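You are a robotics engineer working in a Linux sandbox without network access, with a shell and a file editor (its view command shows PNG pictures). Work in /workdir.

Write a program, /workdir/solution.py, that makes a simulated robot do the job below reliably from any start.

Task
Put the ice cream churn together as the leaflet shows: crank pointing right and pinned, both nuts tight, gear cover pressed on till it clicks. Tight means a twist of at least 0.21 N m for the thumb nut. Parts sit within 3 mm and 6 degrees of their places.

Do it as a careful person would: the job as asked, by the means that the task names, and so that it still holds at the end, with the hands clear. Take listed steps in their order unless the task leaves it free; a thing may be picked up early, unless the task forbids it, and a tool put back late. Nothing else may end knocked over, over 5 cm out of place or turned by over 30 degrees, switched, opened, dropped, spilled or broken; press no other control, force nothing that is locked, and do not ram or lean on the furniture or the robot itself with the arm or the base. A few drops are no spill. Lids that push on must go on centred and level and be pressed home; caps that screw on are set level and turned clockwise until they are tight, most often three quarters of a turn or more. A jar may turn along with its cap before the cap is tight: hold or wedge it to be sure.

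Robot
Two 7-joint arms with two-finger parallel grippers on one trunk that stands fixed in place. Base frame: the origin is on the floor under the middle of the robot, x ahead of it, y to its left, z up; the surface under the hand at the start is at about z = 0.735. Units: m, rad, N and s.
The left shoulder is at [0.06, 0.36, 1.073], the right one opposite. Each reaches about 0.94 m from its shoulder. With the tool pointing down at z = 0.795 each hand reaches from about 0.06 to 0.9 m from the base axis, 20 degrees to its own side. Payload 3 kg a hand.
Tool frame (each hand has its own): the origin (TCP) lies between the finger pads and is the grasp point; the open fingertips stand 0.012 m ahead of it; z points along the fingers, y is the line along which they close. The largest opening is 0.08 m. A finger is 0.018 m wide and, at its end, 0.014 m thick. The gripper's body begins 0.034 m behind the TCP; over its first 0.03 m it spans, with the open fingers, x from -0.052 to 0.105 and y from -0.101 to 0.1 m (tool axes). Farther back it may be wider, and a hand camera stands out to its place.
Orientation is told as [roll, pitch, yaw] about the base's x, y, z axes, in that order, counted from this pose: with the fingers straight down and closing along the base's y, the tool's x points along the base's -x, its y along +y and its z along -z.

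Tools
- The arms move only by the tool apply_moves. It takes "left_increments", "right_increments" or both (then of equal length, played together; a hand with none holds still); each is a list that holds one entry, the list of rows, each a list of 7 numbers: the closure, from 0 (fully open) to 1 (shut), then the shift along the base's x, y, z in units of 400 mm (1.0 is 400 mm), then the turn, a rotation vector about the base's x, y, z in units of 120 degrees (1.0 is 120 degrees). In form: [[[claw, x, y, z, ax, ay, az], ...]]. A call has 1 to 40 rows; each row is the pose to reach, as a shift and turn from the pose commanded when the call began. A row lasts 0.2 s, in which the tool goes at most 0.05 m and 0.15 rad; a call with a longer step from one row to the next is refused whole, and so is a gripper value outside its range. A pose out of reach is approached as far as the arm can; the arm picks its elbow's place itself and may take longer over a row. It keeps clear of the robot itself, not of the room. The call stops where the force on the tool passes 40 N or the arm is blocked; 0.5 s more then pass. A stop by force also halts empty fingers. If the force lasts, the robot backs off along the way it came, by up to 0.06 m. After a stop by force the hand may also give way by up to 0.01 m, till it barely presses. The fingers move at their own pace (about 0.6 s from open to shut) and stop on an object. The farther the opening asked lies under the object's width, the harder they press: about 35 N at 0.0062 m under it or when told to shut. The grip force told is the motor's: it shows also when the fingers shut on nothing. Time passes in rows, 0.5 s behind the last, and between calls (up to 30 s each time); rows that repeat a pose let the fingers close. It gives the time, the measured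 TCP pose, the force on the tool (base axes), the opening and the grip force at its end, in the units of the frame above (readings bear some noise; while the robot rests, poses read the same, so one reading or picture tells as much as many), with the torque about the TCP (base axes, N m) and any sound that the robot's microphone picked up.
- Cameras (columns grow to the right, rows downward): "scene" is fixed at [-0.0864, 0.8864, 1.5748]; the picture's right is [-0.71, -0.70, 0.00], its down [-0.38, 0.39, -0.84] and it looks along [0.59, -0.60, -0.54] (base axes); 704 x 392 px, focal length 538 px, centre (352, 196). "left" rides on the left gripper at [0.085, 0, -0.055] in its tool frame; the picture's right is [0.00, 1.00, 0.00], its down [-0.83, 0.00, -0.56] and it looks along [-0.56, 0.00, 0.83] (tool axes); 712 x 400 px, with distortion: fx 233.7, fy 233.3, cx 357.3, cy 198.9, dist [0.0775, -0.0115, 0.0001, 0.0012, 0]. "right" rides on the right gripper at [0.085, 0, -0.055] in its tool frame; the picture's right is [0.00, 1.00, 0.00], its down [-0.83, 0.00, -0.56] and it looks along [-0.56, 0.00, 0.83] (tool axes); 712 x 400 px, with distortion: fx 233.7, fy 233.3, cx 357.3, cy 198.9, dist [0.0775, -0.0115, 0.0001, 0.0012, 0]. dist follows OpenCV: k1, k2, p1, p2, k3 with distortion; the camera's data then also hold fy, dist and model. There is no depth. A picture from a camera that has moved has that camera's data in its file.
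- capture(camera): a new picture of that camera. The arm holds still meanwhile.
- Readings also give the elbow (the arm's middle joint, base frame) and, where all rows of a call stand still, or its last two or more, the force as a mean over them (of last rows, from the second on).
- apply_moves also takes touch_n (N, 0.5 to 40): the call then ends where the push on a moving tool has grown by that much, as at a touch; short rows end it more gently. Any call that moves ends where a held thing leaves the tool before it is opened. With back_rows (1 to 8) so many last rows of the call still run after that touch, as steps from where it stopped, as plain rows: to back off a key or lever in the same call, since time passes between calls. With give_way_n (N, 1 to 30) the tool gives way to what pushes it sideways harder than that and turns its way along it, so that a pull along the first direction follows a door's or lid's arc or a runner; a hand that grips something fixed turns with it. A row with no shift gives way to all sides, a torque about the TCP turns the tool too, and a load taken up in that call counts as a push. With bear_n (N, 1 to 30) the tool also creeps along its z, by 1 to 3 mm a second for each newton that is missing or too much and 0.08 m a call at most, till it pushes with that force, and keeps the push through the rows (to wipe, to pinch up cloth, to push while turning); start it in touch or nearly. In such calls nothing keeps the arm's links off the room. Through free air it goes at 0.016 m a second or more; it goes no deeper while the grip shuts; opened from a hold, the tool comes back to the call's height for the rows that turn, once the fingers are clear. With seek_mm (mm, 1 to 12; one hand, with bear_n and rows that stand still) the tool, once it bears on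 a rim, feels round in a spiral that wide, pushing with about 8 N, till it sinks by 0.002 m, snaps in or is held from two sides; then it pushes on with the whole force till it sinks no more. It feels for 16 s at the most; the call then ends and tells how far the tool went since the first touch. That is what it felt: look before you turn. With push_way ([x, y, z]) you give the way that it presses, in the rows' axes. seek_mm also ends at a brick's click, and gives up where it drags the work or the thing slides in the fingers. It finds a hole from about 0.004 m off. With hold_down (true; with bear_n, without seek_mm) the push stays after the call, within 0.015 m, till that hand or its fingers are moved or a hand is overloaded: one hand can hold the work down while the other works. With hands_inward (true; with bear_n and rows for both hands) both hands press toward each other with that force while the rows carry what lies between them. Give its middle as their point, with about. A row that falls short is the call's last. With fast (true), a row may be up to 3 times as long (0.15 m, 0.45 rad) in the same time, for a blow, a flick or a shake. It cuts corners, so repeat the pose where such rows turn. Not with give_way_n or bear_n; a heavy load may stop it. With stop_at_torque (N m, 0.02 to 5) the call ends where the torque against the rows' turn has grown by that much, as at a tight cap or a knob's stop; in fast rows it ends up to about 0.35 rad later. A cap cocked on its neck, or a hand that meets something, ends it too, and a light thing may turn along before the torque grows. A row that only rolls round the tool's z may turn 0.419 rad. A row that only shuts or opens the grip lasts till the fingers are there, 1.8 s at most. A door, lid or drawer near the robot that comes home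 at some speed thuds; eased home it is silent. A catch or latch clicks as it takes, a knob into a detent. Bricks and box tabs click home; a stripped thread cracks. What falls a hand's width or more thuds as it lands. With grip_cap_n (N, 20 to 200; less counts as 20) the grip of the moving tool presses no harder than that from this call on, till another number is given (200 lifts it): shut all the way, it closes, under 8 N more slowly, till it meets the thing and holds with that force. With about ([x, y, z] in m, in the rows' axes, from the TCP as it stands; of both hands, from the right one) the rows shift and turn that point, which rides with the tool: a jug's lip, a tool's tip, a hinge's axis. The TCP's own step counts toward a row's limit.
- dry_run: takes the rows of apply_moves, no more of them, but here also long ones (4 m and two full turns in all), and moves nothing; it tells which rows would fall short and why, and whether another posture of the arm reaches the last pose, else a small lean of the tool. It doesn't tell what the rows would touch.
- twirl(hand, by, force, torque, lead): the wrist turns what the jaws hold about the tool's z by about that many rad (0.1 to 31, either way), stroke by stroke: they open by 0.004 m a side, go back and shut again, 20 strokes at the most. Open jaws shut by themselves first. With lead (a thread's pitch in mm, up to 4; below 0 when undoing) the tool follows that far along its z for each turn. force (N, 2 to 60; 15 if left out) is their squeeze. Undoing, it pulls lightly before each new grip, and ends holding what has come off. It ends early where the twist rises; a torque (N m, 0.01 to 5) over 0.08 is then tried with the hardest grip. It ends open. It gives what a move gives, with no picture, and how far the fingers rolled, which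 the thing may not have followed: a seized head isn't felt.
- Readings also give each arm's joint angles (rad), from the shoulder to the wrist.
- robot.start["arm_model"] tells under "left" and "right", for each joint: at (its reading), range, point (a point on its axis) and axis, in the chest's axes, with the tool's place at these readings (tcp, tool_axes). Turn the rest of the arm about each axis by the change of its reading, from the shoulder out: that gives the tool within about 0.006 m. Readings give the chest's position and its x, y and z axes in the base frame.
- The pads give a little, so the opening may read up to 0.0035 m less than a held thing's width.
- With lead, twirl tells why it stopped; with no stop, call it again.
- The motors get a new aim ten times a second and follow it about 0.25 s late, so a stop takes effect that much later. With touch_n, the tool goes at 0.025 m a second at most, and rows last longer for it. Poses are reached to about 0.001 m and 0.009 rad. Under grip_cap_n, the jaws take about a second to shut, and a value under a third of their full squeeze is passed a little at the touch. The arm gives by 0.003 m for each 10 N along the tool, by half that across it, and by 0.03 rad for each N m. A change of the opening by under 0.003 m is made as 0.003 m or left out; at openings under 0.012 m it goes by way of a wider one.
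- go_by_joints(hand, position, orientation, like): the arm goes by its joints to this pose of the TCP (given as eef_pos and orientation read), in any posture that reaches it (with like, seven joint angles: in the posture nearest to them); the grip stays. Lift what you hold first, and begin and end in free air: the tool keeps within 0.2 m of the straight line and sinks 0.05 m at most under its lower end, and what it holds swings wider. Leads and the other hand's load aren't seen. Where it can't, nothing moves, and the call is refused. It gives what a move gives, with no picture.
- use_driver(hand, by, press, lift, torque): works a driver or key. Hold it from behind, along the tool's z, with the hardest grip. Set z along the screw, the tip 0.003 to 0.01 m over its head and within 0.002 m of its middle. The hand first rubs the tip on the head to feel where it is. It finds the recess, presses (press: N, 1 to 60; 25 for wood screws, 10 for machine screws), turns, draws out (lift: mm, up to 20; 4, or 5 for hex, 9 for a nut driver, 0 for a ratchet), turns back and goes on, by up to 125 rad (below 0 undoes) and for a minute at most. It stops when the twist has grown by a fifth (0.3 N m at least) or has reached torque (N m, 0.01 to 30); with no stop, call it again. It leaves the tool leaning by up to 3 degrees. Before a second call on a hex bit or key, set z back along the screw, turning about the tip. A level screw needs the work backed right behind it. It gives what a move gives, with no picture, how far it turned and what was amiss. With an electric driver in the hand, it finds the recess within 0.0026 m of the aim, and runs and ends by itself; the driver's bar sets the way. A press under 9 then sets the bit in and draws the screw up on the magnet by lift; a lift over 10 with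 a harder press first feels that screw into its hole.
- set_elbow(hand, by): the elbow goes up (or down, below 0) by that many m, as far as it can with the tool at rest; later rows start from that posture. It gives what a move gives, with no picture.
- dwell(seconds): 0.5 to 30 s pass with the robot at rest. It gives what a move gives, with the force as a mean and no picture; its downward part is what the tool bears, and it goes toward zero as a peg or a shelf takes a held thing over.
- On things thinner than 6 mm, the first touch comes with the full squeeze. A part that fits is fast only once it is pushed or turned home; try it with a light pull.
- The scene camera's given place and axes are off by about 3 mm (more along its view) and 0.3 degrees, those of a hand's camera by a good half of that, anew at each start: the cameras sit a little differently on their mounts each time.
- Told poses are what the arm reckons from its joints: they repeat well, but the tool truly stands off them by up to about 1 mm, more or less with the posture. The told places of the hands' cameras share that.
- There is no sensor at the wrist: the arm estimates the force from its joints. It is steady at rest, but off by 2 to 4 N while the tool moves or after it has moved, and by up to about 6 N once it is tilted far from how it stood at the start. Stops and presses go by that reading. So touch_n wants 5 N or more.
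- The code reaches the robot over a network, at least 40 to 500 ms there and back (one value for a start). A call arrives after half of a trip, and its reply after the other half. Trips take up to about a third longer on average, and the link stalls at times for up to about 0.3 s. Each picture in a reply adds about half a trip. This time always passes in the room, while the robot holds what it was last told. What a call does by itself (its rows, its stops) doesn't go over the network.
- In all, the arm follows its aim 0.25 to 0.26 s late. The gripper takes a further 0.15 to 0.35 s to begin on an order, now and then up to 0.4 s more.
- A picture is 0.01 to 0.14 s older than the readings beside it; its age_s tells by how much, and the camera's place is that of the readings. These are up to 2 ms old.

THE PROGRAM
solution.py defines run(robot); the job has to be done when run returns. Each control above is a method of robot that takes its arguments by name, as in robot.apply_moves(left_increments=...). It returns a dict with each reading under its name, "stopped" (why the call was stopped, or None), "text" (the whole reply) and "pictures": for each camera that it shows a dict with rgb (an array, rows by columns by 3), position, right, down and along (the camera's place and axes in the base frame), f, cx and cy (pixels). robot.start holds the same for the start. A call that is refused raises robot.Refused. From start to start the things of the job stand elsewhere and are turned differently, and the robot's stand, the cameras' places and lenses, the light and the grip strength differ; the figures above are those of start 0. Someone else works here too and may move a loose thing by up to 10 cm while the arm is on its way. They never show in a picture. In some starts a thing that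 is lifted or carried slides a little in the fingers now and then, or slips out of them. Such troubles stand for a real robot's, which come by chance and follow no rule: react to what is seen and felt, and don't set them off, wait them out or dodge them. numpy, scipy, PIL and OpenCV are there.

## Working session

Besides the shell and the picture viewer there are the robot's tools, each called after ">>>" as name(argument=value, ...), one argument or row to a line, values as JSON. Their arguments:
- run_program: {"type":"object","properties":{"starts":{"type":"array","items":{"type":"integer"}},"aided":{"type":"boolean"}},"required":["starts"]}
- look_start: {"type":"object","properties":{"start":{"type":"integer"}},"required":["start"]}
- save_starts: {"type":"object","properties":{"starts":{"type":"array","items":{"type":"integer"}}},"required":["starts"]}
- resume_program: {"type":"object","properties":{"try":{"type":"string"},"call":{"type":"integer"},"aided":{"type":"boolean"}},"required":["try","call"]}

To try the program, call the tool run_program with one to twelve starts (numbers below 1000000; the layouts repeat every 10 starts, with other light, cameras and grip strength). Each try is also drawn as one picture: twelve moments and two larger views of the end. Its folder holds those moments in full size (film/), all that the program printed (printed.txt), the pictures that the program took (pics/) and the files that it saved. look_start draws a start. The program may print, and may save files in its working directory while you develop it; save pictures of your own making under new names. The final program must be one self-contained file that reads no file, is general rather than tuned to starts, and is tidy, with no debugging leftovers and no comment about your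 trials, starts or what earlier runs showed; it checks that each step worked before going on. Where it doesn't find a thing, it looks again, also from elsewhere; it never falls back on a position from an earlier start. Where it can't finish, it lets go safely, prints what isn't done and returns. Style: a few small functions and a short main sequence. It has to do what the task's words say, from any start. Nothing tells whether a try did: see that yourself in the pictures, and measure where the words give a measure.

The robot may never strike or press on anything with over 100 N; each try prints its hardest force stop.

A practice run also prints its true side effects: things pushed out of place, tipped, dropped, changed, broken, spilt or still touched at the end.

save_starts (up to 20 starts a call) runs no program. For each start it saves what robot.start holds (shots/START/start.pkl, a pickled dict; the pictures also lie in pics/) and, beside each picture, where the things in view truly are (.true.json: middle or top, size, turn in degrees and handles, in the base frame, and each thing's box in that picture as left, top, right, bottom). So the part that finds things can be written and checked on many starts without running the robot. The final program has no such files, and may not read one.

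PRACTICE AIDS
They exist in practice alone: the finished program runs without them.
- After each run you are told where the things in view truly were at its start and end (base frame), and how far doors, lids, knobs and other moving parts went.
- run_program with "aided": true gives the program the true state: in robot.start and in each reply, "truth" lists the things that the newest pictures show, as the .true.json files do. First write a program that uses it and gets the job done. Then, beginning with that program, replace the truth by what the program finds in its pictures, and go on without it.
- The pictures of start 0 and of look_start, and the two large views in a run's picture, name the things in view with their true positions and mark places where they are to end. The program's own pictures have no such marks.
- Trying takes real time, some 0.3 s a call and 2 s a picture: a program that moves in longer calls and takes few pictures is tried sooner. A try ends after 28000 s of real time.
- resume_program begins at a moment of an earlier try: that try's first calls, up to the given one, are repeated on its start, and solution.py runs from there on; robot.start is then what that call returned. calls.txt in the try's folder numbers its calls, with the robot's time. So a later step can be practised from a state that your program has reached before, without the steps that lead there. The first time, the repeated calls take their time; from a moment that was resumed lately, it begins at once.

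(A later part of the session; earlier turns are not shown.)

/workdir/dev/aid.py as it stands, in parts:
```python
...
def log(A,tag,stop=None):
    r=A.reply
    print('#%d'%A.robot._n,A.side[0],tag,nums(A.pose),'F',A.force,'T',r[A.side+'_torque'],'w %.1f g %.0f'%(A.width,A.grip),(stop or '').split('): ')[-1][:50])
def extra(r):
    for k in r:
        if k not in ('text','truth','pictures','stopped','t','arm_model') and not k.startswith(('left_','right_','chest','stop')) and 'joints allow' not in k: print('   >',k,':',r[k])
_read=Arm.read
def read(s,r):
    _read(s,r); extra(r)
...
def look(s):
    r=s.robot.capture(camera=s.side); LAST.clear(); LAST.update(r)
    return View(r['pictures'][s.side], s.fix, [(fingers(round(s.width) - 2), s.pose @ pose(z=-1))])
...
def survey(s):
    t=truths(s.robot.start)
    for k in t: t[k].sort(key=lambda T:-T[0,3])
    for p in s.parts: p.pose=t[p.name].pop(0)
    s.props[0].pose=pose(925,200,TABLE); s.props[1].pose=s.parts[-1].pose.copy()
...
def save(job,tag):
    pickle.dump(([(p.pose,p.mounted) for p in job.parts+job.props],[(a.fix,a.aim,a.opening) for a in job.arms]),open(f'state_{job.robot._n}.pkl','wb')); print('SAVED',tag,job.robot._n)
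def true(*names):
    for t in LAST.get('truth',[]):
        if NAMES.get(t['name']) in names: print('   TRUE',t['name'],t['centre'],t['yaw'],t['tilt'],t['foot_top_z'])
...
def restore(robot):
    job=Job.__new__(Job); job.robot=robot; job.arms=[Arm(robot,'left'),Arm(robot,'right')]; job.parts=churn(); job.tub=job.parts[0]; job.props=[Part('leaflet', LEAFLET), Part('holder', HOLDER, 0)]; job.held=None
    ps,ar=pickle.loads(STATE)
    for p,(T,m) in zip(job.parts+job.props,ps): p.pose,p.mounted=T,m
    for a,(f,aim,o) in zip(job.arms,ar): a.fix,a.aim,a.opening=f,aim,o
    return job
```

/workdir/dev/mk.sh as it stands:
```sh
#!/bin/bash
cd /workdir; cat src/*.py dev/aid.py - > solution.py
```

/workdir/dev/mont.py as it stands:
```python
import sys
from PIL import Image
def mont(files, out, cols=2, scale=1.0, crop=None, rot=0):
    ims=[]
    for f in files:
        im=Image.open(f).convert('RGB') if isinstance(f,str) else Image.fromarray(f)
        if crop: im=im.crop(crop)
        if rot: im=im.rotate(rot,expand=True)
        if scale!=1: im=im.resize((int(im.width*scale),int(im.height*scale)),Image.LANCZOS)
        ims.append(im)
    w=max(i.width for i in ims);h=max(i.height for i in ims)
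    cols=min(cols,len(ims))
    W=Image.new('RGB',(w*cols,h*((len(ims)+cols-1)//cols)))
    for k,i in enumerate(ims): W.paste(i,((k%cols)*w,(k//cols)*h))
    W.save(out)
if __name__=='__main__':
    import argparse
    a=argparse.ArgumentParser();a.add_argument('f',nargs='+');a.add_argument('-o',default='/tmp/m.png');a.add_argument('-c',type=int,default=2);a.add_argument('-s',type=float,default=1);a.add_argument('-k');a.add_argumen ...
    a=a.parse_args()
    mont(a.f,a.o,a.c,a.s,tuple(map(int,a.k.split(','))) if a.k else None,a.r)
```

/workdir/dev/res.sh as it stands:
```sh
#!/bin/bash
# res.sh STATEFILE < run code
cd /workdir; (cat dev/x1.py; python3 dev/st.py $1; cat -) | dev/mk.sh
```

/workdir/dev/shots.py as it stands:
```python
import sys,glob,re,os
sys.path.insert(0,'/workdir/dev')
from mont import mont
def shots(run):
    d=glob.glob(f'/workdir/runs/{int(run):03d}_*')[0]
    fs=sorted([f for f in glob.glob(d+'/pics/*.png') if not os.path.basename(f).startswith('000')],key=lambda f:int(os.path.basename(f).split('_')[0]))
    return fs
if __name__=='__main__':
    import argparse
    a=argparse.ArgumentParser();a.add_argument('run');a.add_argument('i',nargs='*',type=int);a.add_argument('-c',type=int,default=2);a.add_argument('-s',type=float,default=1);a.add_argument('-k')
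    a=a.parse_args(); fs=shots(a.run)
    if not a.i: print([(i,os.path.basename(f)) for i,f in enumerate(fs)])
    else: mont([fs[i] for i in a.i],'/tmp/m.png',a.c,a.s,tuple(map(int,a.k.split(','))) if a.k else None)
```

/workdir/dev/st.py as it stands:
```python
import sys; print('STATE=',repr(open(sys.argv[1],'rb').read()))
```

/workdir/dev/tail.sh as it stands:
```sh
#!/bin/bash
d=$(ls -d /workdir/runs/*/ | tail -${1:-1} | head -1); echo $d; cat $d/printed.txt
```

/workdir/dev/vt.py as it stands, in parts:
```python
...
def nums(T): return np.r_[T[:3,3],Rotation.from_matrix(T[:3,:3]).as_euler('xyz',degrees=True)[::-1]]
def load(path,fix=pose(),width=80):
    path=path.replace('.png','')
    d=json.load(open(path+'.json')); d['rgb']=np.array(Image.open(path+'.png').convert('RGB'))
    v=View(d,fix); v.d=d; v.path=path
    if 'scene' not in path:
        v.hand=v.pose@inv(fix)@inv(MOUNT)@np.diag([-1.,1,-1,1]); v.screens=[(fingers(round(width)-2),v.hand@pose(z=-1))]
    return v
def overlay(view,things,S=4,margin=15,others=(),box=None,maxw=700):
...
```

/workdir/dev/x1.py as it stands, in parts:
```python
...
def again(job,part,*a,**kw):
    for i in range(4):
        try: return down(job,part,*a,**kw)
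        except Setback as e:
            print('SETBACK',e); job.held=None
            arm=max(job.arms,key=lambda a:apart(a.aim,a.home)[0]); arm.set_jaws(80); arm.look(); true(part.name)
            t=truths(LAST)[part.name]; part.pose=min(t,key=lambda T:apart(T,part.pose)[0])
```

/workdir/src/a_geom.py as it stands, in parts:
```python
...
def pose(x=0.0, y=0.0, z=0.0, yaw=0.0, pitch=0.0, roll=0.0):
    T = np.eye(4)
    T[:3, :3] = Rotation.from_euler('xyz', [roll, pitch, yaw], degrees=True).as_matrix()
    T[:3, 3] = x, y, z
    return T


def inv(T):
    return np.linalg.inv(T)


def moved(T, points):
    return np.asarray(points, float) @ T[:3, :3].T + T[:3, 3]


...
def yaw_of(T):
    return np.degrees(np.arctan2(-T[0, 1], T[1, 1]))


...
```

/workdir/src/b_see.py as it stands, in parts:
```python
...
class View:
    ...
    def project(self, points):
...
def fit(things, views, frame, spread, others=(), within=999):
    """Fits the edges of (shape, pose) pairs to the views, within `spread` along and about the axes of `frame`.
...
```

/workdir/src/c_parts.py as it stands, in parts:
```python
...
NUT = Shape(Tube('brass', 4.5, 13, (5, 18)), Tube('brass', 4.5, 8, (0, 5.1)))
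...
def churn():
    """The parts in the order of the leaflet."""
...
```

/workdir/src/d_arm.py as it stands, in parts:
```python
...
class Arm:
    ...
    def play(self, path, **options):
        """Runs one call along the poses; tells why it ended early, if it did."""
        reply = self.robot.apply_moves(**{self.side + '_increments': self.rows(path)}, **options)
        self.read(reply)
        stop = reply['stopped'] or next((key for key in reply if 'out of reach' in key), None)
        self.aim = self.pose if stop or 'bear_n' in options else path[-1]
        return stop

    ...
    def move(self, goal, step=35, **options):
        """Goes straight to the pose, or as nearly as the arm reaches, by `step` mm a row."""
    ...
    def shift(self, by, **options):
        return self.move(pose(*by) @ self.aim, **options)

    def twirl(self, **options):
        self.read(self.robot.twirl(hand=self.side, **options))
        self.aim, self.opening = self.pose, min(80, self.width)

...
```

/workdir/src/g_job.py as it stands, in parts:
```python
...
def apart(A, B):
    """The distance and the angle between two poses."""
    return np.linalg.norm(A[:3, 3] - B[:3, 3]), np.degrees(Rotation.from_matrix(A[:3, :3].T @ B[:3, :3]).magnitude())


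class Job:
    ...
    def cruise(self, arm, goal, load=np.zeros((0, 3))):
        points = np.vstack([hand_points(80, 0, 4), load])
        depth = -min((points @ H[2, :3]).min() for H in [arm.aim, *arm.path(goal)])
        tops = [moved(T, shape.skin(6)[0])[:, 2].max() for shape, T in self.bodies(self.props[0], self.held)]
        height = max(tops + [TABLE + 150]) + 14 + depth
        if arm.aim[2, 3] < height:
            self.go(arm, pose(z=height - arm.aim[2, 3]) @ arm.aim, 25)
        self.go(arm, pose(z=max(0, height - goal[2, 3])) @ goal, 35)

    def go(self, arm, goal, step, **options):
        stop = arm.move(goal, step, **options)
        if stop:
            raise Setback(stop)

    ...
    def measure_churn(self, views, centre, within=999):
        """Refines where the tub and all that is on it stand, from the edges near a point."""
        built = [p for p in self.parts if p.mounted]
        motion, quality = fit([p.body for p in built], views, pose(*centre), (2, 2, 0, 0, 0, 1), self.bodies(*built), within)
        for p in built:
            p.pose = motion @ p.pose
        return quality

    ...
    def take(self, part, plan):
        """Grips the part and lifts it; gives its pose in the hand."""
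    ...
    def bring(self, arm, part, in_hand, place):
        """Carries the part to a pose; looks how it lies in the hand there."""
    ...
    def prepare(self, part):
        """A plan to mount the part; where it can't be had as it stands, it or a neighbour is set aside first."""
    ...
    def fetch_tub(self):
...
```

>>> resume_program(
  try="013_start0",
  call=126,
  aided=true,
)

```text
start 0: the program crashed; ended at 269 s after 40 calls; force stops 0; side effects: none; picture: runs/014_start0/film.png
truly, at the start (base frame, m): churn tub middle [0.758, 0.097, 0.809], turned -91.0 degrees; cream can middle [0.848, 0.311, 0.784], turned -89.0 degrees; churn dasher middle [0.842, 0.416, 0.799], turned -92.0 degrees; can lid middle [0.733, 0.288, 0.746], turned -98.0 degrees; freezer pack middle [0.764, 0.411, 0.79], turned -91.0 degrees; freezer pack middle [0.691, 0.479, 0.79], turned -79.0 degrees; gear frame middle [0.888, -0.18, 0.745], turned -83.0 degrees; drive gear middle [0.749, -0.131, 0.748], turned -114.0 degrees; churn crank middle [0.679, -0.13, 0.747], turned -90.0 degrees; crank pin middle [0.625, -0.065, 0.753], turned -90.0 degrees; thumb nut middle [0.584, 0.264, 0.744], turned -58.0 degrees; thumb nut middle [0.608, 0.167, 0.744], turned -79.0 degrees; gear cover middle [0.714, -0.258, 0.747], turned -123.0 degrees
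truly, at the end (base frame, m): churn tub middle [0.722, 0.09, 0.809], turned -84.0 degrees; cream can middle [0.722, 0.09, 0.798], turned -99.0 degrees; churn dasher middle [0.721, 0.091, 0.817], turned -84.0 degrees; can lid middle [0.722, 0.091, 0.851], turned -55.0 degrees; freezer pack middle [0.771, 0.096, 0.804], turned -84.0 degrees; freezer pack middle [0.671, 0.086, 0.804], turned 96.0 degrees; gear frame middle [0.889, -0.18, 0.745], turned -84.0 degrees; drive gear middle [0.749, -0.131, 0.748], turned -114.0 degrees; churn crank middle [0.679, -0.13, 0.747], turned -90.0 degrees; crank pin middle [0.625, -0.065, 0.753], turned -90.0 degrees; thumb nut middle [0.584, 0.264, 0.744], turned -58.0 degrees; thumb nut middle [0.608, 0.167, 0.744], turned -79.0 degrees; gear cover middle [0.714, -0.258, 0.747], turned -123.0 degrees
   > taken : 
   > taken : 
SETBACK the nut is not in the grip
   TRUE thumb nut [0.584, 0.264, 0.744] -58.0 0 [0.735, 0.753]
   TRUE thumb nut [0.608, 0.167, 0.744] -79.0 0 [0.735, 0.753]
SETBACK the nut is not in the grip
   TRUE thumb nut [0.584, 0.264, 0.744] -58.0 0 [0.735, 0.753]
   TRUE thumb nut [0.608, 0.167, 0.744] -79.0 0 [0.735, 0.753]
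SETBACK the nut is not in the grip
   TRUE thumb nut [0.584, 0.264, 0.744] -58.0 0 [0.735, 0.753]
   TRUE thumb nut [0.608, 0.167, 0.744] -79.0 0 [0.735, 0.753]
SETBACK the nut is not in the grip
   TRUE thumb nut [0.584, 0.264, 0.744] -58.0 0 [0.735, 0.753]
   TRUE thumb nut [0.608, 0.167, 0.744] -79.0 0 [0.735, 0.753]
Traceback (most recent call last):
  File "solution.py", line 850, in run
    arm,ih,seat=again(job,P[7],release=False); arm.look(); true('nut'); save(job,'')
    ^^^^^^^^^^^
TypeError: cannot unpack non-iterable NoneType object
```

```bash
cd /workdir; ls runs/014_start0/pics | tail -30 | tr '\n' ' '; sed -n '112,140p' runs/014_start0/calls.txt | tr '\n' ';'; python3 dev/shots.py 14 -3 -2 -1 -c 2
```

```text
157_right.json 157_right.png 161_left.json 161_left.png 163_left.json 163_left.png 168_left.json 168_left.png 172_left.json 172_left.png 174_left.json 174_left.png 179_left.json 179_left.png 183_left.json 183_left.png 185_left.json 185_left.png 190_left.json 190_left.png 193_left.json 193_left.png 196_left.json 196_left.png 201_left.json 201_left.png 112 190.6 s apply_moves;113 190.6 s capture;114 192.0 s apply_moves;115 193.7 s apply_moves;116 194.9 s apply_moves;117 196.5 s apply_moves;118 198.2 s apply_moves;119 201.2 s apply_moves;120 201.9 s apply_moves;121 202.0 s capture;122 204.0 s apply_moves;123 209.2 s apply_moves;124 210.3 s apply_moves;125 211.7 s apply_moves;126 211.8 s capture;127 220.2 s apply_moves;128 222.6 s apply_moves;129 222.6 s capture;130 225.1 s apply_moves;131 225.2 s capture;132 226.4 s apply_moves;133 228.2 s apply_moves;134 229.9 s apply_moves;135 231.3 s apply_moves;136 231.4 s capture;137 234.3 s apply_moves;138 235.1 s apply_moves;139 235.2 s capture;140 237.6 s apply_moves;
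```

View /tmp/m.png

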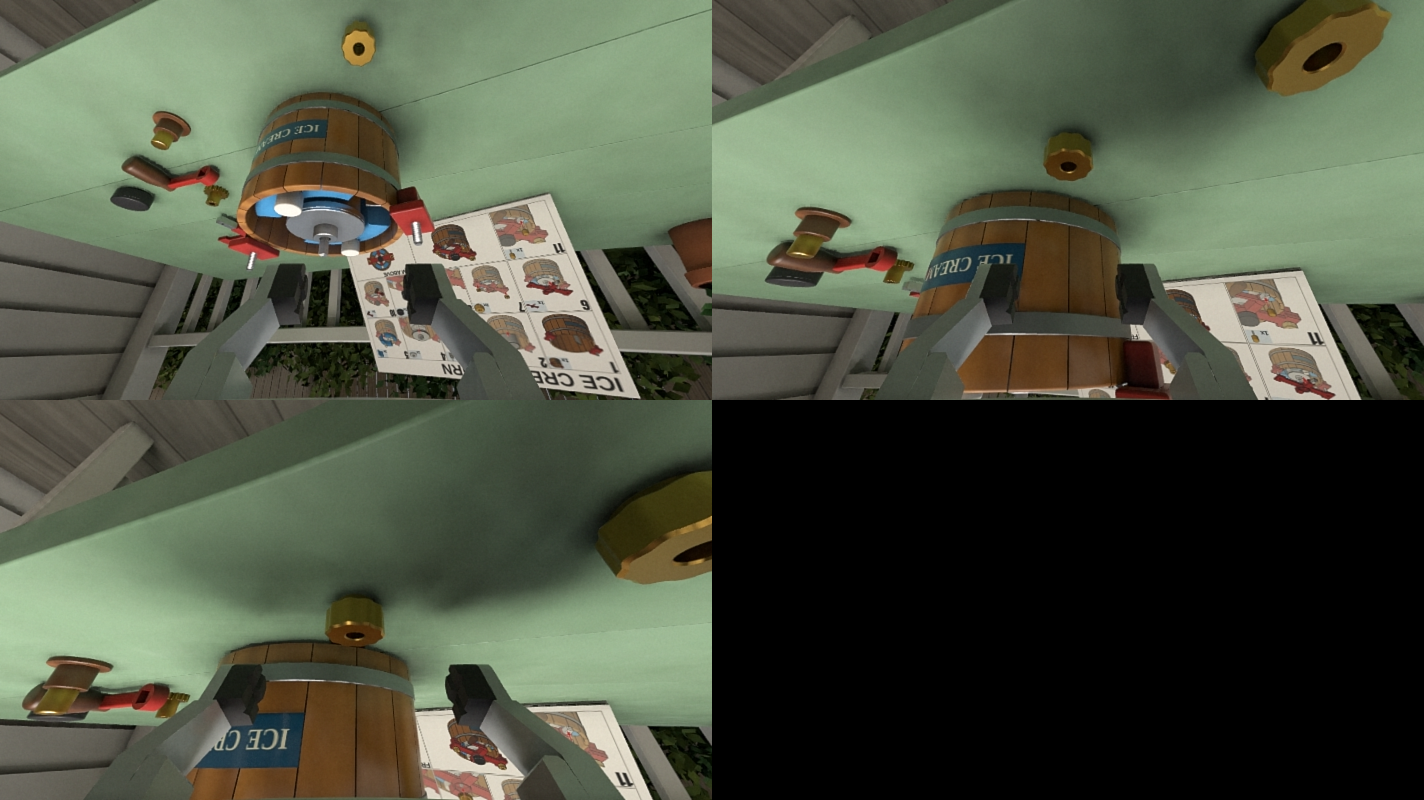

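```bash
cd /workdir/dev; python3 - <<'E'
from vt import *
for f in ['193_left','196_left','201_left']:
    v=load('/workdir/runs/014_start0/pics/'+f); print(f,nums(v.hand))
ps,ar=pickle.load(open('/workdir/runs/013_start0/state_21.pkl','rb'))
print([nums(a[1]) for a in ar]); print(nums(ps[7][0]),nums(ps[8][0]))
E
cat ../runs/014_start0/printed.txt | head -5; sed -n '100,112p' ../runs/014_start0/calls.txt | tr '\n' ';'
```

```text
193_left [608.2 167.2 941.1 -19.3 -23.8  -0.1]
196_left [608.1 168.1 820.3 -19.2 -23.8  -0.1]
201_left [608.1 168.1 780.  -19.2 -23.9  -0.1]
[array([ 470.,  400., 1060.,   -0.,    0.,    0.]), array([684.9,  86.7, 929.1,   5.8, -23.9,  -0. ])]
[608. 167. 735.  11.   0.   0.] [584. 264. 735.  32.   0.   0.]
   > taken : 
   > taken : 
SETBACK the nut is not in the grip
   TRUE thumb nut [0.584, 0.264, 0.744] -58.0 0 [0.735, 0.753]
   TRUE thumb nut [0.608, 0.167, 0.744] -79.0 0 [0.735, 0.753]
100 160.9 s apply_moves;101 166.3 s apply_moves;102 169.8 s apply_moves;103 171.0 s apply_moves;104 172.3 s apply_moves;105 172.4 s capture;106 173.9 s apply_moves;107 178.4 s apply_moves;108 181.6 s apply_moves;109 184.6 s apply_moves;110 188.0 s apply_moves;111 188.0 s capture;112 190.6 s apply_moves;
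```

```bash
cd /workdir; python3 - <<'E'
s=open('src/g_job.py').read()
s=s.replace('''        self.go(arm, pose(z=max(0, height - goal[2, 3])) @ goal, 35)
''','''        self.go(arm, pose(z=max(0, height - goal[2, 3])) @ goal, 35)
        if apart(arm.aim, arm.pose)[0] > 2:
            arm.aim = arm.pose
''')
open('src/g_job.py','w').write(s)
s=open('dev/aid.py').read()
s=s.replace("open(f'state_{job.robot._n}.pkl','wb')); print('SAVED',tag,job.robot._n)","open(f'state_{job.robot._n-1}.pkl','wb')); print('SAVED',tag,job.robot._n-1)")
s=s.replace("'stopped','t','arm_model')","'stopped','t','arm_model','taken')")
open('dev/aid.py','w').write(s)
E
(cat dev/x1.py; cat <<'E'
def run(robot):
    job=Job(robot); job.survey(); P=job.parts
    for i in range(3):
        try: job.fetch_tub(); break
        except Setback as e: print('SETBACK',e)
    print('tub',nums(job.tub.pose)); true('tub')
    for part in job.parts[1:7]:
        again(job,part); part.pose=pose(z=(job.tub.pose@part.seat)[2,3]-part.pose[2,3])@part.pose
    save(job,'frame')
    arm,ih,seat=again(job,P[7],release=False); arm.look(); true('nut'); save(job,'nut')
    for i in range(3):
        arm.twirl(by=12,lead=1.25,force=15); log(arm,'twirl',arm.reply['stopped']); arm.look(); true('nut','tub')
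E
) | dev/mk.sh
```

```text
(no output)
```

>>> run_program(
  starts=[4],
  aided=true,
)

```text
start 4: the program ran to its end; ended at 438 s after 149 calls; force stops 0; side effects: none; picture: runs/015_start4/film.png
truly, at the start (base frame, m): churn tub middle [0.759, 0.11, 0.809], turned -93.0 degrees; cream can middle [0.874, 0.291, 0.784], turned -111.0 degrees; churn dasher middle [0.864, 0.406, 0.799], turned -97.0 degrees; can lid middle [0.723, 0.325, 0.746], turned -97.0 degrees; freezer pack middle [0.745, 0.451, 0.79], turned -94.0 degrees; freezer pack middle [0.641, 0.463, 0.79], turned -65.0 degrees; gear frame middle [0.86, -0.161, 0.745], turned -103.0 degrees; drive gear middle [0.706, -0.281, 0.748], turned -108.0 degrees; churn crank middle [0.621, -0.136, 0.747], turned -88.0 degrees; crank pin middle [0.625, -0.065, 0.753], turned -90.0 degrees; thumb nut middle [0.603, 0.309, 0.744], turned -89.0 degrees; thumb nut middle [0.602, 0.237, 0.744], turned -81.0 degrees; gear cover middle [0.62, -0.256, 0.747], turned -70.0 degrees
truly, at the end (base frame, m): churn tub middle [0.725, 0.085, 0.809], turned -90.0 degrees; cream can middle [0.725, 0.085, 0.798], turned 0.0 degrees; churn dasher middle [0.725, 0.085, 0.817], turned -90.0 degrees; can lid middle [0.726, 0.085, 0.851], turned 165.0 degrees; freezer pack middle [0.775, 0.085, 0.804], turned -90.0 degrees; freezer pack middle [0.674, 0.084, 0.804], turned 90.0 degrees; gear frame middle [0.694, 0.084, 0.873], turned -90.0 degrees; drive gear middle [0.706, -0.281, 0.748], turned -108.0 degrees; churn crank middle [0.621, -0.136, 0.747], turned -88.0 degrees; crank pin middle [0.625, -0.065, 0.753], turned -90.0 degrees; thumb nut middle [0.725, 0.182, 0.881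], turned -5.0 degrees; thumb nut middle [0.602, 0.237, 0.744], turned -81.0 degrees; gear cover middle [0.62, -0.256, 0.747], turned -70.0 degrees; leaflet middle [1.093, 0.127, 0.868], turned -88.0 degrees
w 22.4 g 44 the force on the tool changed by as much as was as
  rel seat [ 0.2  0.1 -0.3 -0.3  0.1  0. ]
   TRUE churn tub [0.725, 0.085, 0.809] -90.0 0 [0.735, 0.883]
   TRUE freezer pack [0.775, 0.085, 0.804] -90.0 0 [0.749, 0.859]
   TRUE freezer pack [0.674, 0.084, 0.804] 90.0 0 [0.749, 0.859]
== frame right [-37.    0.   16.6   0.  -16.    0. ]
#118 r took [ 853.2 -160.3  776.3  -12.6  -15.8   -0.1] F [-1.4 -0.3 -2.5] T [0.02, 0.16, -0.06] w 22.0 g 44 
  in hand [-0.7  0.2 -0.6 -0.   0.1 -0.3]
  churn [-0.7  0.2  0.   0.4  0.   0. ] q 0.59
#124 r down [687.6  83.7 879.1   0.3 -16.    0.1] F [-1.7 -0.3 -0.2] T [-0.02, 0.0, 0.26] w 22.0 g 44 the force on the tool changed by as much as was as
  rel seat [-0.2 -0.4 -0.6 -0.1  0.  -0.1]
   TRUE churn tub [0.725, 0.085, 0.809] -90.0 0 [0.735, 0.883]
   TRUE gear frame [0.694, 0.084, 0.873] -90.0 0 [0.863, 0.884]
SAVED frame 126
== nut left [ 0.   0.  14.5  0.   0.   0. ]
#137 l took [603.  310.3 774.7   1.3   0.    0. ] F [-0.5  0.2 -1.6] T [-0.1, -0.07, -0.09] w 27.2 g 43 
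  in hand [-0.4 -0.4  0.   0.   1.  -0.1]
  churn [ 1.6  0.9  0.  -0.5  0.   0. ] q 0.64
#143 l down [725.8 181.7 897.2 -14.9  -1.3   0.2] F [-2.5  3.  -1. ] T [-0.5, -0.33, -0.01] w 27.2 g 44 the force on the tool changed by as much as was as
  rel seat [ 0.4 -0.2 11.4 -0.1 -0.2  0.1]
   TRUE thumb nut [0.725, 0.181, 0.891] -105.0 1 [0.882, 0.901]
   TRUE thumb nut [0.602, 0.237, 0.744] -81.0 0 [0.735, 0.753]
SAVED nut 143
   > fingers rolled : 12.008
   > strokes : 5
#145 l twirl [ 724.4  182.4  895.7 -162.8    1.2    0.8] F [-0.3  1.   0.2] T [-0.15, -0.18, -0.08] w 42.4 g 0 
   TRUE churn tub [0.725, 0.085, 0.809] -90.0 0 [0.735, 0.883]
   TRUE thumb nut [0.725, 0.182, 0.886] -72.0 0 [0.877, 0.895]
   TRUE thumb nut [0.602, 0.237, 0.744] -81.0 0 [0.735, 0.753]
   > fingers rolled : 12.008
   > strokes : 5
#147 l twirl [ 725.1  182.9  893.2 -130.5    0.5    1.8] F [ 0.1  2.7 -0.8] T [-0.38, -0.12, -0.02] w 42.4 g 0 
   TRUE churn tub [0.725, 0.085, 0.809] -90.0 0 [0.735, 0.883]
   TRUE thumb nut [0.725, 0.182, 0.883] -39.0 0 [0.874, 0.892]
   TRUE thumb nut [0.602, 0.237, 0.744] -81.0 0 [0.735, 0.753]
   > fingers rolled : 12.008
   > strokes : 6
#149 l twirl [724.7 182.7 891.2 -98.3  -0.3   2.7] F [ 0.2  2.  -0.3] T [-0.29, 0.12, -0.04] w 42.4 g 0 
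   TRUE churn tub [0.725, 0.085, 0.809] -90.0 0 [0.735, 0.883]
   TRUE thumb nut [0.725, 0.182, 0.881] -5.0 0 [0.872, 0.89]
   TRUE thumb nut [0.602, 0.237, 0.744] -81.0 0 [0.735, 0.753]
```

```bash
cd /workdir; dev/res.sh runs/015_start4/state_143.pkl <<'E'
def run(robot):
    job=restore(robot); P=job.parts; arm=job.arms[0]; arm.aim=arm.pose; arm.opening=42
    H=job.tub.pose@P[7].seat@pose(z=15.5)
    arm.move(pose(*H[:3,3],yaw_of(arm.pose)),3)
    arm.twirl(by=20,lead=1.25,torque=0.35); log(arm,'twirl',arm.reply['stopped']); print(arm.reply['text'][-700:]); arm.look(); true('nut','tub')
    P[7].pose=job.tub.pose@P[7].seat; P[7].mounted=True
    arm.shift((0,0,30),step=8)
    arm,ih,seat=again(job,P[8],release=False)
    for i in range(3):
        arm.twirl(by=31,lead=1.25,torque=0.35); log(arm,'twirl',arm.reply['stopped']); arm.look(); true('nut','tub')
    P[8].pose=job.tub.pose@P[8].seat; P[8].mounted=True; arm.shift((0,0,30),step=8)
    save(job,'nuts')
    again(job,P[9]); save(job,'gear')
E
```

```text
(no output)
```

>>> resume_program(
  try="015_start4",
  call=149,
  aided=true,
)

```text
start 4: the program ran to its end; ended at 616 s after 37 calls; force stops 0; side effects: none; picture: runs/016_start4/film.png
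truly, at the start (base frame, m): churn tub middle [0.759, 0.11, 0.809], turned -93.0 degrees; cream can middle [0.874, 0.291, 0.784], turned -111.0 degrees; churn dasher middle [0.864, 0.406, 0.799], turned -97.0 degrees; can lid middle [0.723, 0.325, 0.746], turned -97.0 degrees; freezer pack middle [0.745, 0.451, 0.79], turned -94.0 degrees; freezer pack middle [0.641, 0.463, 0.79], turned -65.0 degrees; gear frame middle [0.86, -0.161, 0.745], turned -103.0 degrees; drive gear middle [0.706, -0.281, 0.748], turned -108.0 degrees; churn crank middle [0.621, -0.136, 0.747], turned -88.0 degrees; crank pin middle [0.625, -0.065, 0.753], turned -90.0 degrees; thumb nut middle [0.603, 0.309, 0.744], turned -89.0 degrees; thumb nut middle [0.602, 0.237, 0.744], turned -81.0 degrees; gear cover middle [0.62, -0.256, 0.747], turned -70.0 degrees
truly, at the end (base frame, m): churn tub middle [0.725, 0.084, 0.809], turned -89.0 degrees; cream can middle [0.726, 0.084, 0.798], turned 1.0 degrees; churn dasher middle [0.726, 0.084, 0.817], turned -89.0 degrees; can lid middle [0.726, 0.084, 0.851], turned 166.0 degrees; freezer pack middle [0.775, 0.084, 0.804], turned -90.0 degrees; freezer pack middle [0.675, 0.083, 0.804], turned 90.0 degrees; gear frame middle [0.694, 0.083, 0.873], turned -89.0 degrees; drive gear middle [0.706, -0.281, 0.748], turned -108.0 degrees; churn crank middle [0.621, -0.136, 0.747], turned -88.0 degrees; crank pin middle [0.625, -0.065, 0.753], turned -90.0 degrees; thumb nut middle [0.724, 0.181, 0.88], turned 22.0 degrees; thumb nut middle [0.676, 0.045, 0.855], turned 27.0 degrees; gear cover middle [0.62, -0.256, 0.747], turned -70.0 degrees; leaflet middle [1.093, 0.127, 0.868], turned -88.0 degrees
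   0.9] F [ 1.1  0.7 -1.4] T [-0.17, 0.13, -0.13] w 7.2 g 22 the grip shut on nothing
   TRUE churn tub [0.725, 0.085, 0.809] -89.0 0 [0.735, 0.883]
   TRUE thumb nut [0.724, 0.182, 0.88] 21.0 0 [0.871, 0.889]
   TRUE thumb nut [0.676, 0.047, 0.855] 27.0 90 [0.838, 0.872]
   > fingers rolled : 9.425
   > strokes : 4
#22 l twirl [724.7 -11.4 894.9  95.6   0.4  -1.5] F [ 1.1  0.  -0.2] T [-0.26, 0.09, -0.18] w 0.0 g 12 the grip shut on nothing
   TRUE churn tub [0.725, 0.084, 0.809] -89.0 0 [0.735, 0.883]
   TRUE thumb nut [0.724, 0.181, 0.88] 22.0 0 [0.871, 0.889]
   TRUE thumb nut [0.676, 0.045, 0.855] 27.0 90 [0.838, 0.872]
   > fingers rolled : 0.0
   > strokes : 0
#24 l twirl [724.7 -11.4 894.9  95.6   0.4  -1.5] F [ 1.1 -0.1 -0.2] T [-0.25, 0.09, -0.18] w 0.0 g 12 the jaws are shut, and hold nothing
   TRUE churn tub [0.725, 0.084, 0.809] -89.0 0 [0.735, 0.883]
   TRUE thumb nut [0.724, 0.181, 0.88] 22.0 0 [0.871, 0.889]
   TRUE thumb nut [0.676, 0.045, 0.855] 27.0 90 [0.838, 0.872]
   > left hand out of reach, approached as far as the arm can : row 4 (row 4: joint 7 at its end (1 is at the shoulder); short by 0.008 m and 0.0 rad)
SAVED nuts 25
== gear right [ 0.   0.  27.4 30.  -8.   0. ]
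   > left hand out of reach, approached as far as the arm can : row 1 (row 1: joint 7 at its end (1 is at the shoulder); short by 0.03 m and 0.105 rad)
SETBACK left hand out of reach, approached as far as the arm can
   TRUE drive gear [0.706, -0.281, 0.748] -108.0 0 [0.735, 0.761]
== gear right [ 0.   0.  27.4 30.  -8.   0. ]
   > left hand out of reach, approached as far as the arm can : row 1 (row 1: joint 7 at its end (1 is at the shoulder); short by 0.032 m and 0.105 rad)
SETBACK left hand out of reach, approached as far as the arm can
   TRUE drive gear [0.706, -0.281, 0.748] -108.0 0 [0.735, 0.761]
== gear right [ 0.   0.  27.4 30.  -8.   0. ]
   > left hand out of reach, approached as far as the arm can : row 1 (row 1: joint 7 at its end (1 is at the shoulder); short by 0.032 m and 0.105 rad)
SETBACK left hand out of reach, approached as far as the arm can
   TRUE drive gear [0.706, -0.281, 0.748] -108.0 0 [0.735, 0.761]
== gear right [ 0.   0.  27.4 30.  -8.   0. ]
   > left hand out of reach, approached as far as the arm can : row 1 (row 1: joint 7 at its end (1 is at the shoulder); short by 0.032 m and 0.105 rad)
SETBACK left hand out of reach, approached as far as the arm can
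   TRUE drive gear [0.706, -0.281, 0.748] -108.0 0 [0.735, 0.761]
SAVED gear 37
```

```bash
cd /workdir; dev/tail.sh | head -24 | cut -c1-900; python3 dev/shots.py 16 -11 -10 -9 -8 -7 -6 -c 2
```

```text
/workdir/runs/016_start4/
   > fingers rolled : 9.634
   > strokes : 6
#3 l twirl [ 724.2  183.7  885.3 -114.3   -0.3    0. ] F [ 0.2  3.7 -1.4] T [-0.57, -0.18, -0.02] w 42.8 g 0 the twist at the wrist rose to the torque asked fo
_gripper_width: 0.0428
left_grasp_force: 0.2
left_joint angles: [-0.054, 0.672, 0.37, 1.635, -0.286, 0.89, -1.571]
left_elbow: [0.318, 0.344, 1.273]
right_eef_pos: [0.4702, -0.3995, 1.0599]
right_orientation: [0.002, 0.004, 0.004]
right_ft_force: [-2.0, 1.3, 0.5]
right_mean force: [-1.92, 1.28, 0.33]
right_torque: [-0.26, -0.15, -0.21]
right_gripper_width: 0.028
right_grasp_force: 0.2
right_joint angles: [0.148, -0.408, -0.232, 2.513, -0.105, 1.031, -0.014]
right_elbow: [0.0119, -0.3859, 1.3951]
chest position: [-0.0001, -0.0001, 1.073]
chest axes: [[1.0, 0.0, 0.0], [0.0, 1.0, 0.0], [0.0, 0.0, 1.0]]
fingers rolled: 9.634
strokes: 6
stopped: the twist at the wrist rose to the torque asked for
   TRUE churn tub [0.725, 0.085, 0.809] -90.0 0 [0.735, 0.883]
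   TRUE thumb nut [0.724, 0.182, 0.88] 21.0 0 [0.871, 0.889]
```

View /tmp/m.png

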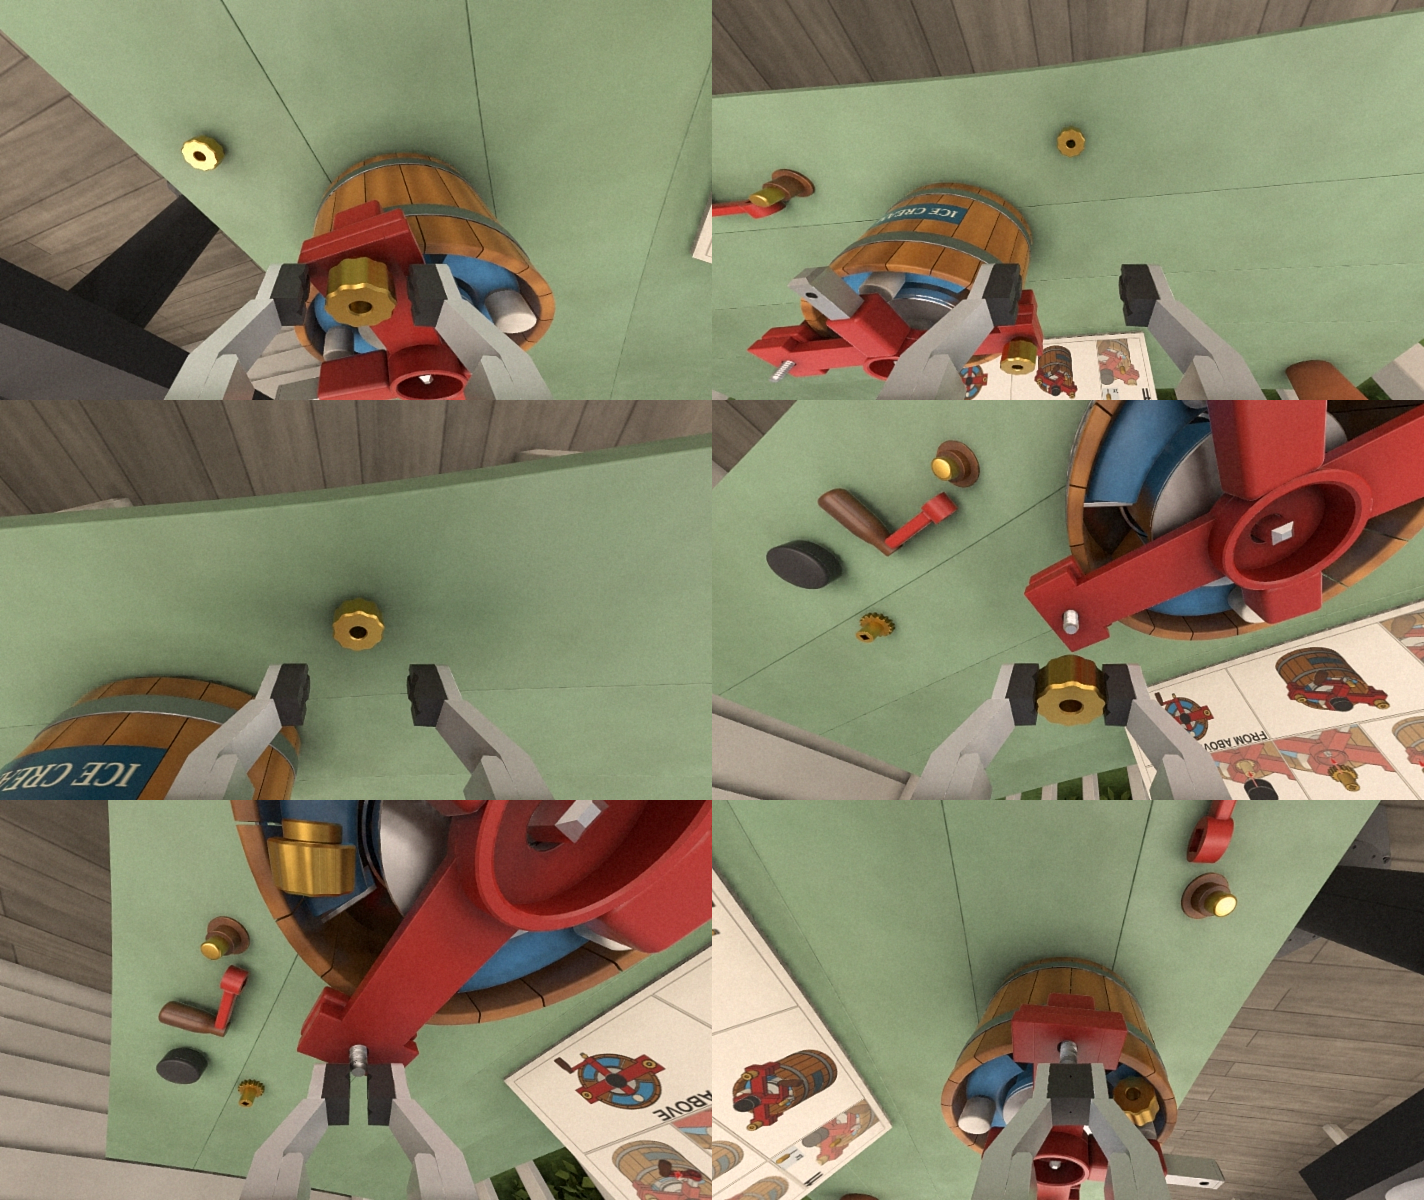

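```bash
cd /workdir; dev/tail.sh | sed -n '25,42p' | cut -c1-200
```

```text
   TRUE thumb nut [0.602, 0.237, 0.744] -81.0 0 [0.735, 0.753]
== nut left [ 0.   0.  14.5  0.   0.   0. ]
#13 l took [602.3 237.5 774.8  -6.2  -0.2   0.2] F [ 1.2  2.1 -2.1] T [-0.38, 0.23, -0.04] w 26.8 g 44 
  in hand [ 0.2 -0.6  0.   0.   1.3 -0. ]
  churn [1.1 0.8 0.  0.3 0.  0. ] q 0.57
#19 l down [727.5 -11.9 897.3 -30.   -1.4   0.2] F [ 0.5  0.9 -0.2] T [-0.04, -0.14, -0.07] w 26.8 g 44 the force on the tool changed by as much as was as
  rel seat [ 0.7 -0.1 12.  -0.   0.1  0. ]
   > fingers rolled : 3.665
   > strokes : 2
#20 l twirl [727.2 -12.8 893.6 -60.   -1.3   0.9] F [ 1.1  0.7 -1.4] T [-0.17, 0.13, -0.13] w 7.2 g 22 the grip shut on nothing
   TRUE churn tub [0.725, 0.085, 0.809] -89.0 0 [0.735, 0.883]
   TRUE thumb nut [0.724, 0.182, 0.88] 21.0 0 [0.871, 0.889]
   TRUE thumb nut [0.676, 0.047, 0.855] 27.0 90 [0.838, 0.872]
   > fingers rolled : 9.425
   > strokes : 4
#22 l twirl [724.7 -11.4 894.9  95.6   0.4  -1.5] F [ 1.1  0.  -0.2] T [-0.26, 0.09, -0.18] w 0.0 g 12 the grip shut on nothing
   TRUE churn tub [0.725, 0.084, 0.809] -89.0 0 [0.735, 0.883]
   TRUE thumb nut [0.724, 0.181, 0.88] 22.0 0 [0.871, 0.889]
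```

```bash
cd /workdir/dev; cat > t8.py <<'E'
from vt import *
from shots import shots
fs=shots(16)
ps,ar=pickle.load(open('/workdir/runs/015_start4/state_143.pkl','rb')); fix=ar[0][0]; print(fix[:3,3])
P=churn()
for p,(T,m) in zip(P,ps): p.pose,p.mounted=T,m
print(nums(P[0].pose),nums(P[6].pose))
ims=[]
for f,w,y in [(fs[-8],27,-97),(fs[-7],7,-97),(fs[-6],0,-97),(fs[-11],42,97),(shots(15)[-5],27,97)]:
    v=load(f,fix,w); print(f[-14:],nums(v.hand))
    c=moved(P[0].pose,[0,y,140]); bodies=[p.body for p in P if p.mounted]
    nut=[(NUT,v.hand@pose(z=-14.5))] if w==27 else []
    for within,sp in ((130,(2,2,0,0,0,1)),(130,(2,2,2,0,0,1)),(40,(2,2,0,0,0,1)),(12,(2,2,0,0,0,0))):
        m,q=fit(bodies,[v],pose(*c),sp,nut,within); print('  ',within,sp,moved(m,c),'%.2f'%yaw_of(m),'%.2f'%q)
    if nut:
        for sp in ((1.5,.7,.2,1,2,1),(1.5,1,0,0,0,0),(1.5,1,1.5,0,0,0)):
            m2,q=fit(nut,[v],v.hand,sp); print('   nut',nums(inv(v.hand)@m2@nut[0][1]),'%.2f'%q)
        m,q=fit(bodies,[v],pose(*c),(2,2,0,0,0,1),nut,130)
        u=v.project(c).astype(int)
        ims.append(overlay(v,[(s,m@T) for s,T in bodies]+nut,S=3.5,box=(max(0,u[0]-110),max(0,u[1]-110),u[0]+110,min(400,u[1]+130)),maxw=800))
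mont(ims,'/tmp/m.png',2)
E
python3 t8.py
```

```text
[-0.5  0.6  1.6]
[725.3  85.3 735.    0.    0.    0. ] [725.1  84.9 863.   -0.1   0.   -0.1]
s/204_left.png [726.5 -12.8 920.7 -30.   -0.1   0.3]
   130 (2, 2, 0, 0, 0, 1) [726.6 -11.6 875. ] 0.25 0.57
   130 (2, 2, 2, 0, 0, 1) [726.9 -11.7 874.8] 0.38 0.57
   40 (2, 2, 0, 0, 0, 1) [726.3 -11.8 875. ] -0.39 0.66
   12 (2, 2, 0, 0, 0, 0) [724.8 -11.  875. ] -0.00 0.60
   nut [ -0.7   0.2 -14.5  -0.    1.5  -0.2] 0.63
   nut [ -0.5   0.2 -14.5   0.    0.    0. ] 0.57
   nut [  0.1   0.  -15.1   0.    0.    0. ] 0.60
s/209_left.png [727.1 -12.9 893.8 -60.   -1.3   0.9]
   130 (2, 2, 0, 0, 0, 1) [727.9 -11.5 875. ] 0.94 0.51
   130 (2, 2, 2, 0, 0, 1) [728.1 -12.1 874.3] 0.65 0.54
   40 (2, 2, 0, 0, 0, 1) [727.7 -11.3 875. ] 0.45 0.54
   12 (2, 2, 0, 0, 0, 0) [726.9 -11.8 875. ] -0.00 0.55
s/212_left.png [724.8 -11.6 894.7  95.5   0.5  -1.5]
   130 (2, 2, 0, 0, 0, 1) [727.  -13.5 875. ] 0.91 0.54
   130 (2, 2, 2, 0, 0, 1) [727.3 -12.9 874.3] 1.06 0.56
   40 (2, 2, 0, 0, 0, 1) [727. -14. 875.] 0.24 0.52
   12 (2, 2, 0, 0, 0, 0) [726.3 -11.7 875. ] -0.00 0.60
s/190_left.png [ 724.3  183.7  885.4 -114.4   -0.3   -0. ]
   130 (2, 2, 0, 0, 0, 1) [725.3 182.  875. ] -0.16 0.55
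   130 (2, 2, 2, 0, 0, 1) [725.3 181.7 874.7] -0.16 0.56
   40 (2, 2, 0, 0, 0, 1) [725.4 183.2 875. ] -0.07 0.52
   12 (2, 2, 0, 0, 0, 0) [731.2 180.8 875. ] -0.00 0.31
s/172_left.png [723.7 181.2 921.2 -14.1  -0.2   0.1]
   130 (2, 2, 0, 0, 0, 1) [725.3 182.3 875. ] -0.02 0.64
   130 (2, 2, 2, 0, 0, 1) [725.3 182.2 875. ] -0.02 0.64
   40 (2, 2, 0, 0, 0, 1) [725.3 182.  875. ] 0.15 0.70
   12 (2, 2, 0, 0, 0, 0) [723.8 182.4 875. ] -0.00 0.61
   nut [ -1.2   0.1 -14.5   0.    1.5   0. ] 0.61
   nut [ -1.    0.1 -14.5  -0.    0.    0. ] 0.56
   nut [ -0.2  -0.  -15.2  -0.    0.    0. ] 0.59
```

View /tmp/m.png

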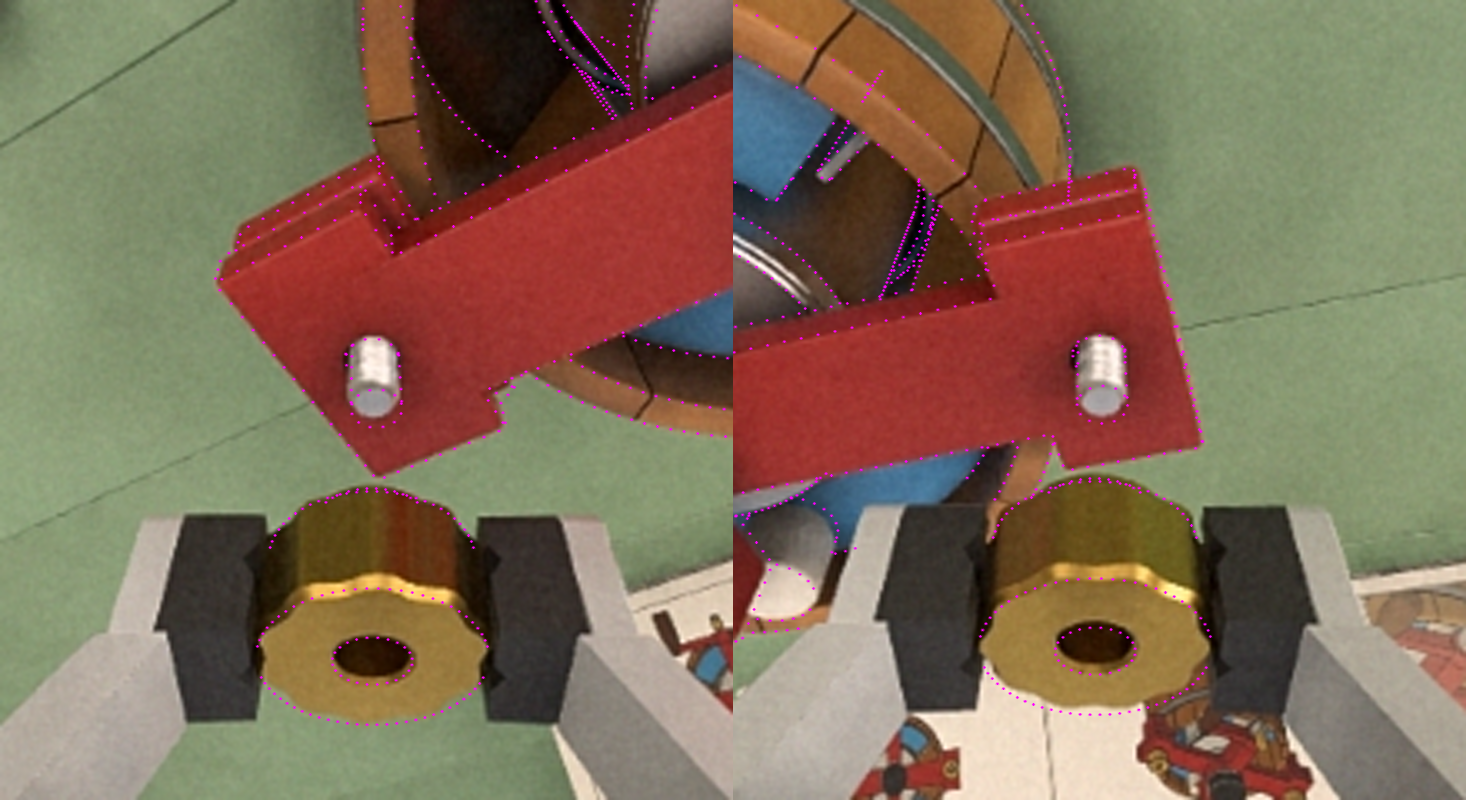

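```bash
cd /workdir; dev/res.sh runs/015_start4/state_126.pkl <<'E'
def run(robot):
    job=restore(robot); P=job.parts; part=P[8]
    plan=job.prepare(part); arm=plan.arm; ih=job.take(part,plan); ih=pose(z=-14.5)
    turn=inv(part.parent.pose@part.seat)@plan.end
    seat=lambda: part.parent.pose@part.seat@turn
    view,_=job.bring(arm,part,ih,pose(z=35)@seat()); job.measure_churn([view],seat()[:3,3],40); print(nums(seat()))
    for off,kw in [((0,0),dict(bear_n=8)),((1.5,0),dict(bear_n=8,give_way_n=1.5)),((0,-1.5),dict(bear_n=8,seek_mm=4)),((2.5,0),dict(bear_n=8,seek_mm=4)),((-2,2),dict(bear_n=10,seek_mm=4))]:
        H=pose(*off)@seat()@inv(ih)
        job.go(arm,pose(z=16)@H,3); s=arm.move(pose(z=7)@H,1,touch_n=6); print(off,'touch',nums(inv(seat())@arm.pose@ih)[:3],arm.force)
        t0=arm.reply['t']; s=arm.play([arm.aim]*8,**kw); print('  ',kw,nums(inv(seat())@arm.pose@ih),arm.force,'%.0fs'%(arm.reply['t']-t0),s)
        s=arm.shift((0,0,8),step=2); print('   up',arm.force,arm.width,s)
E
```

```text
(no output)
```

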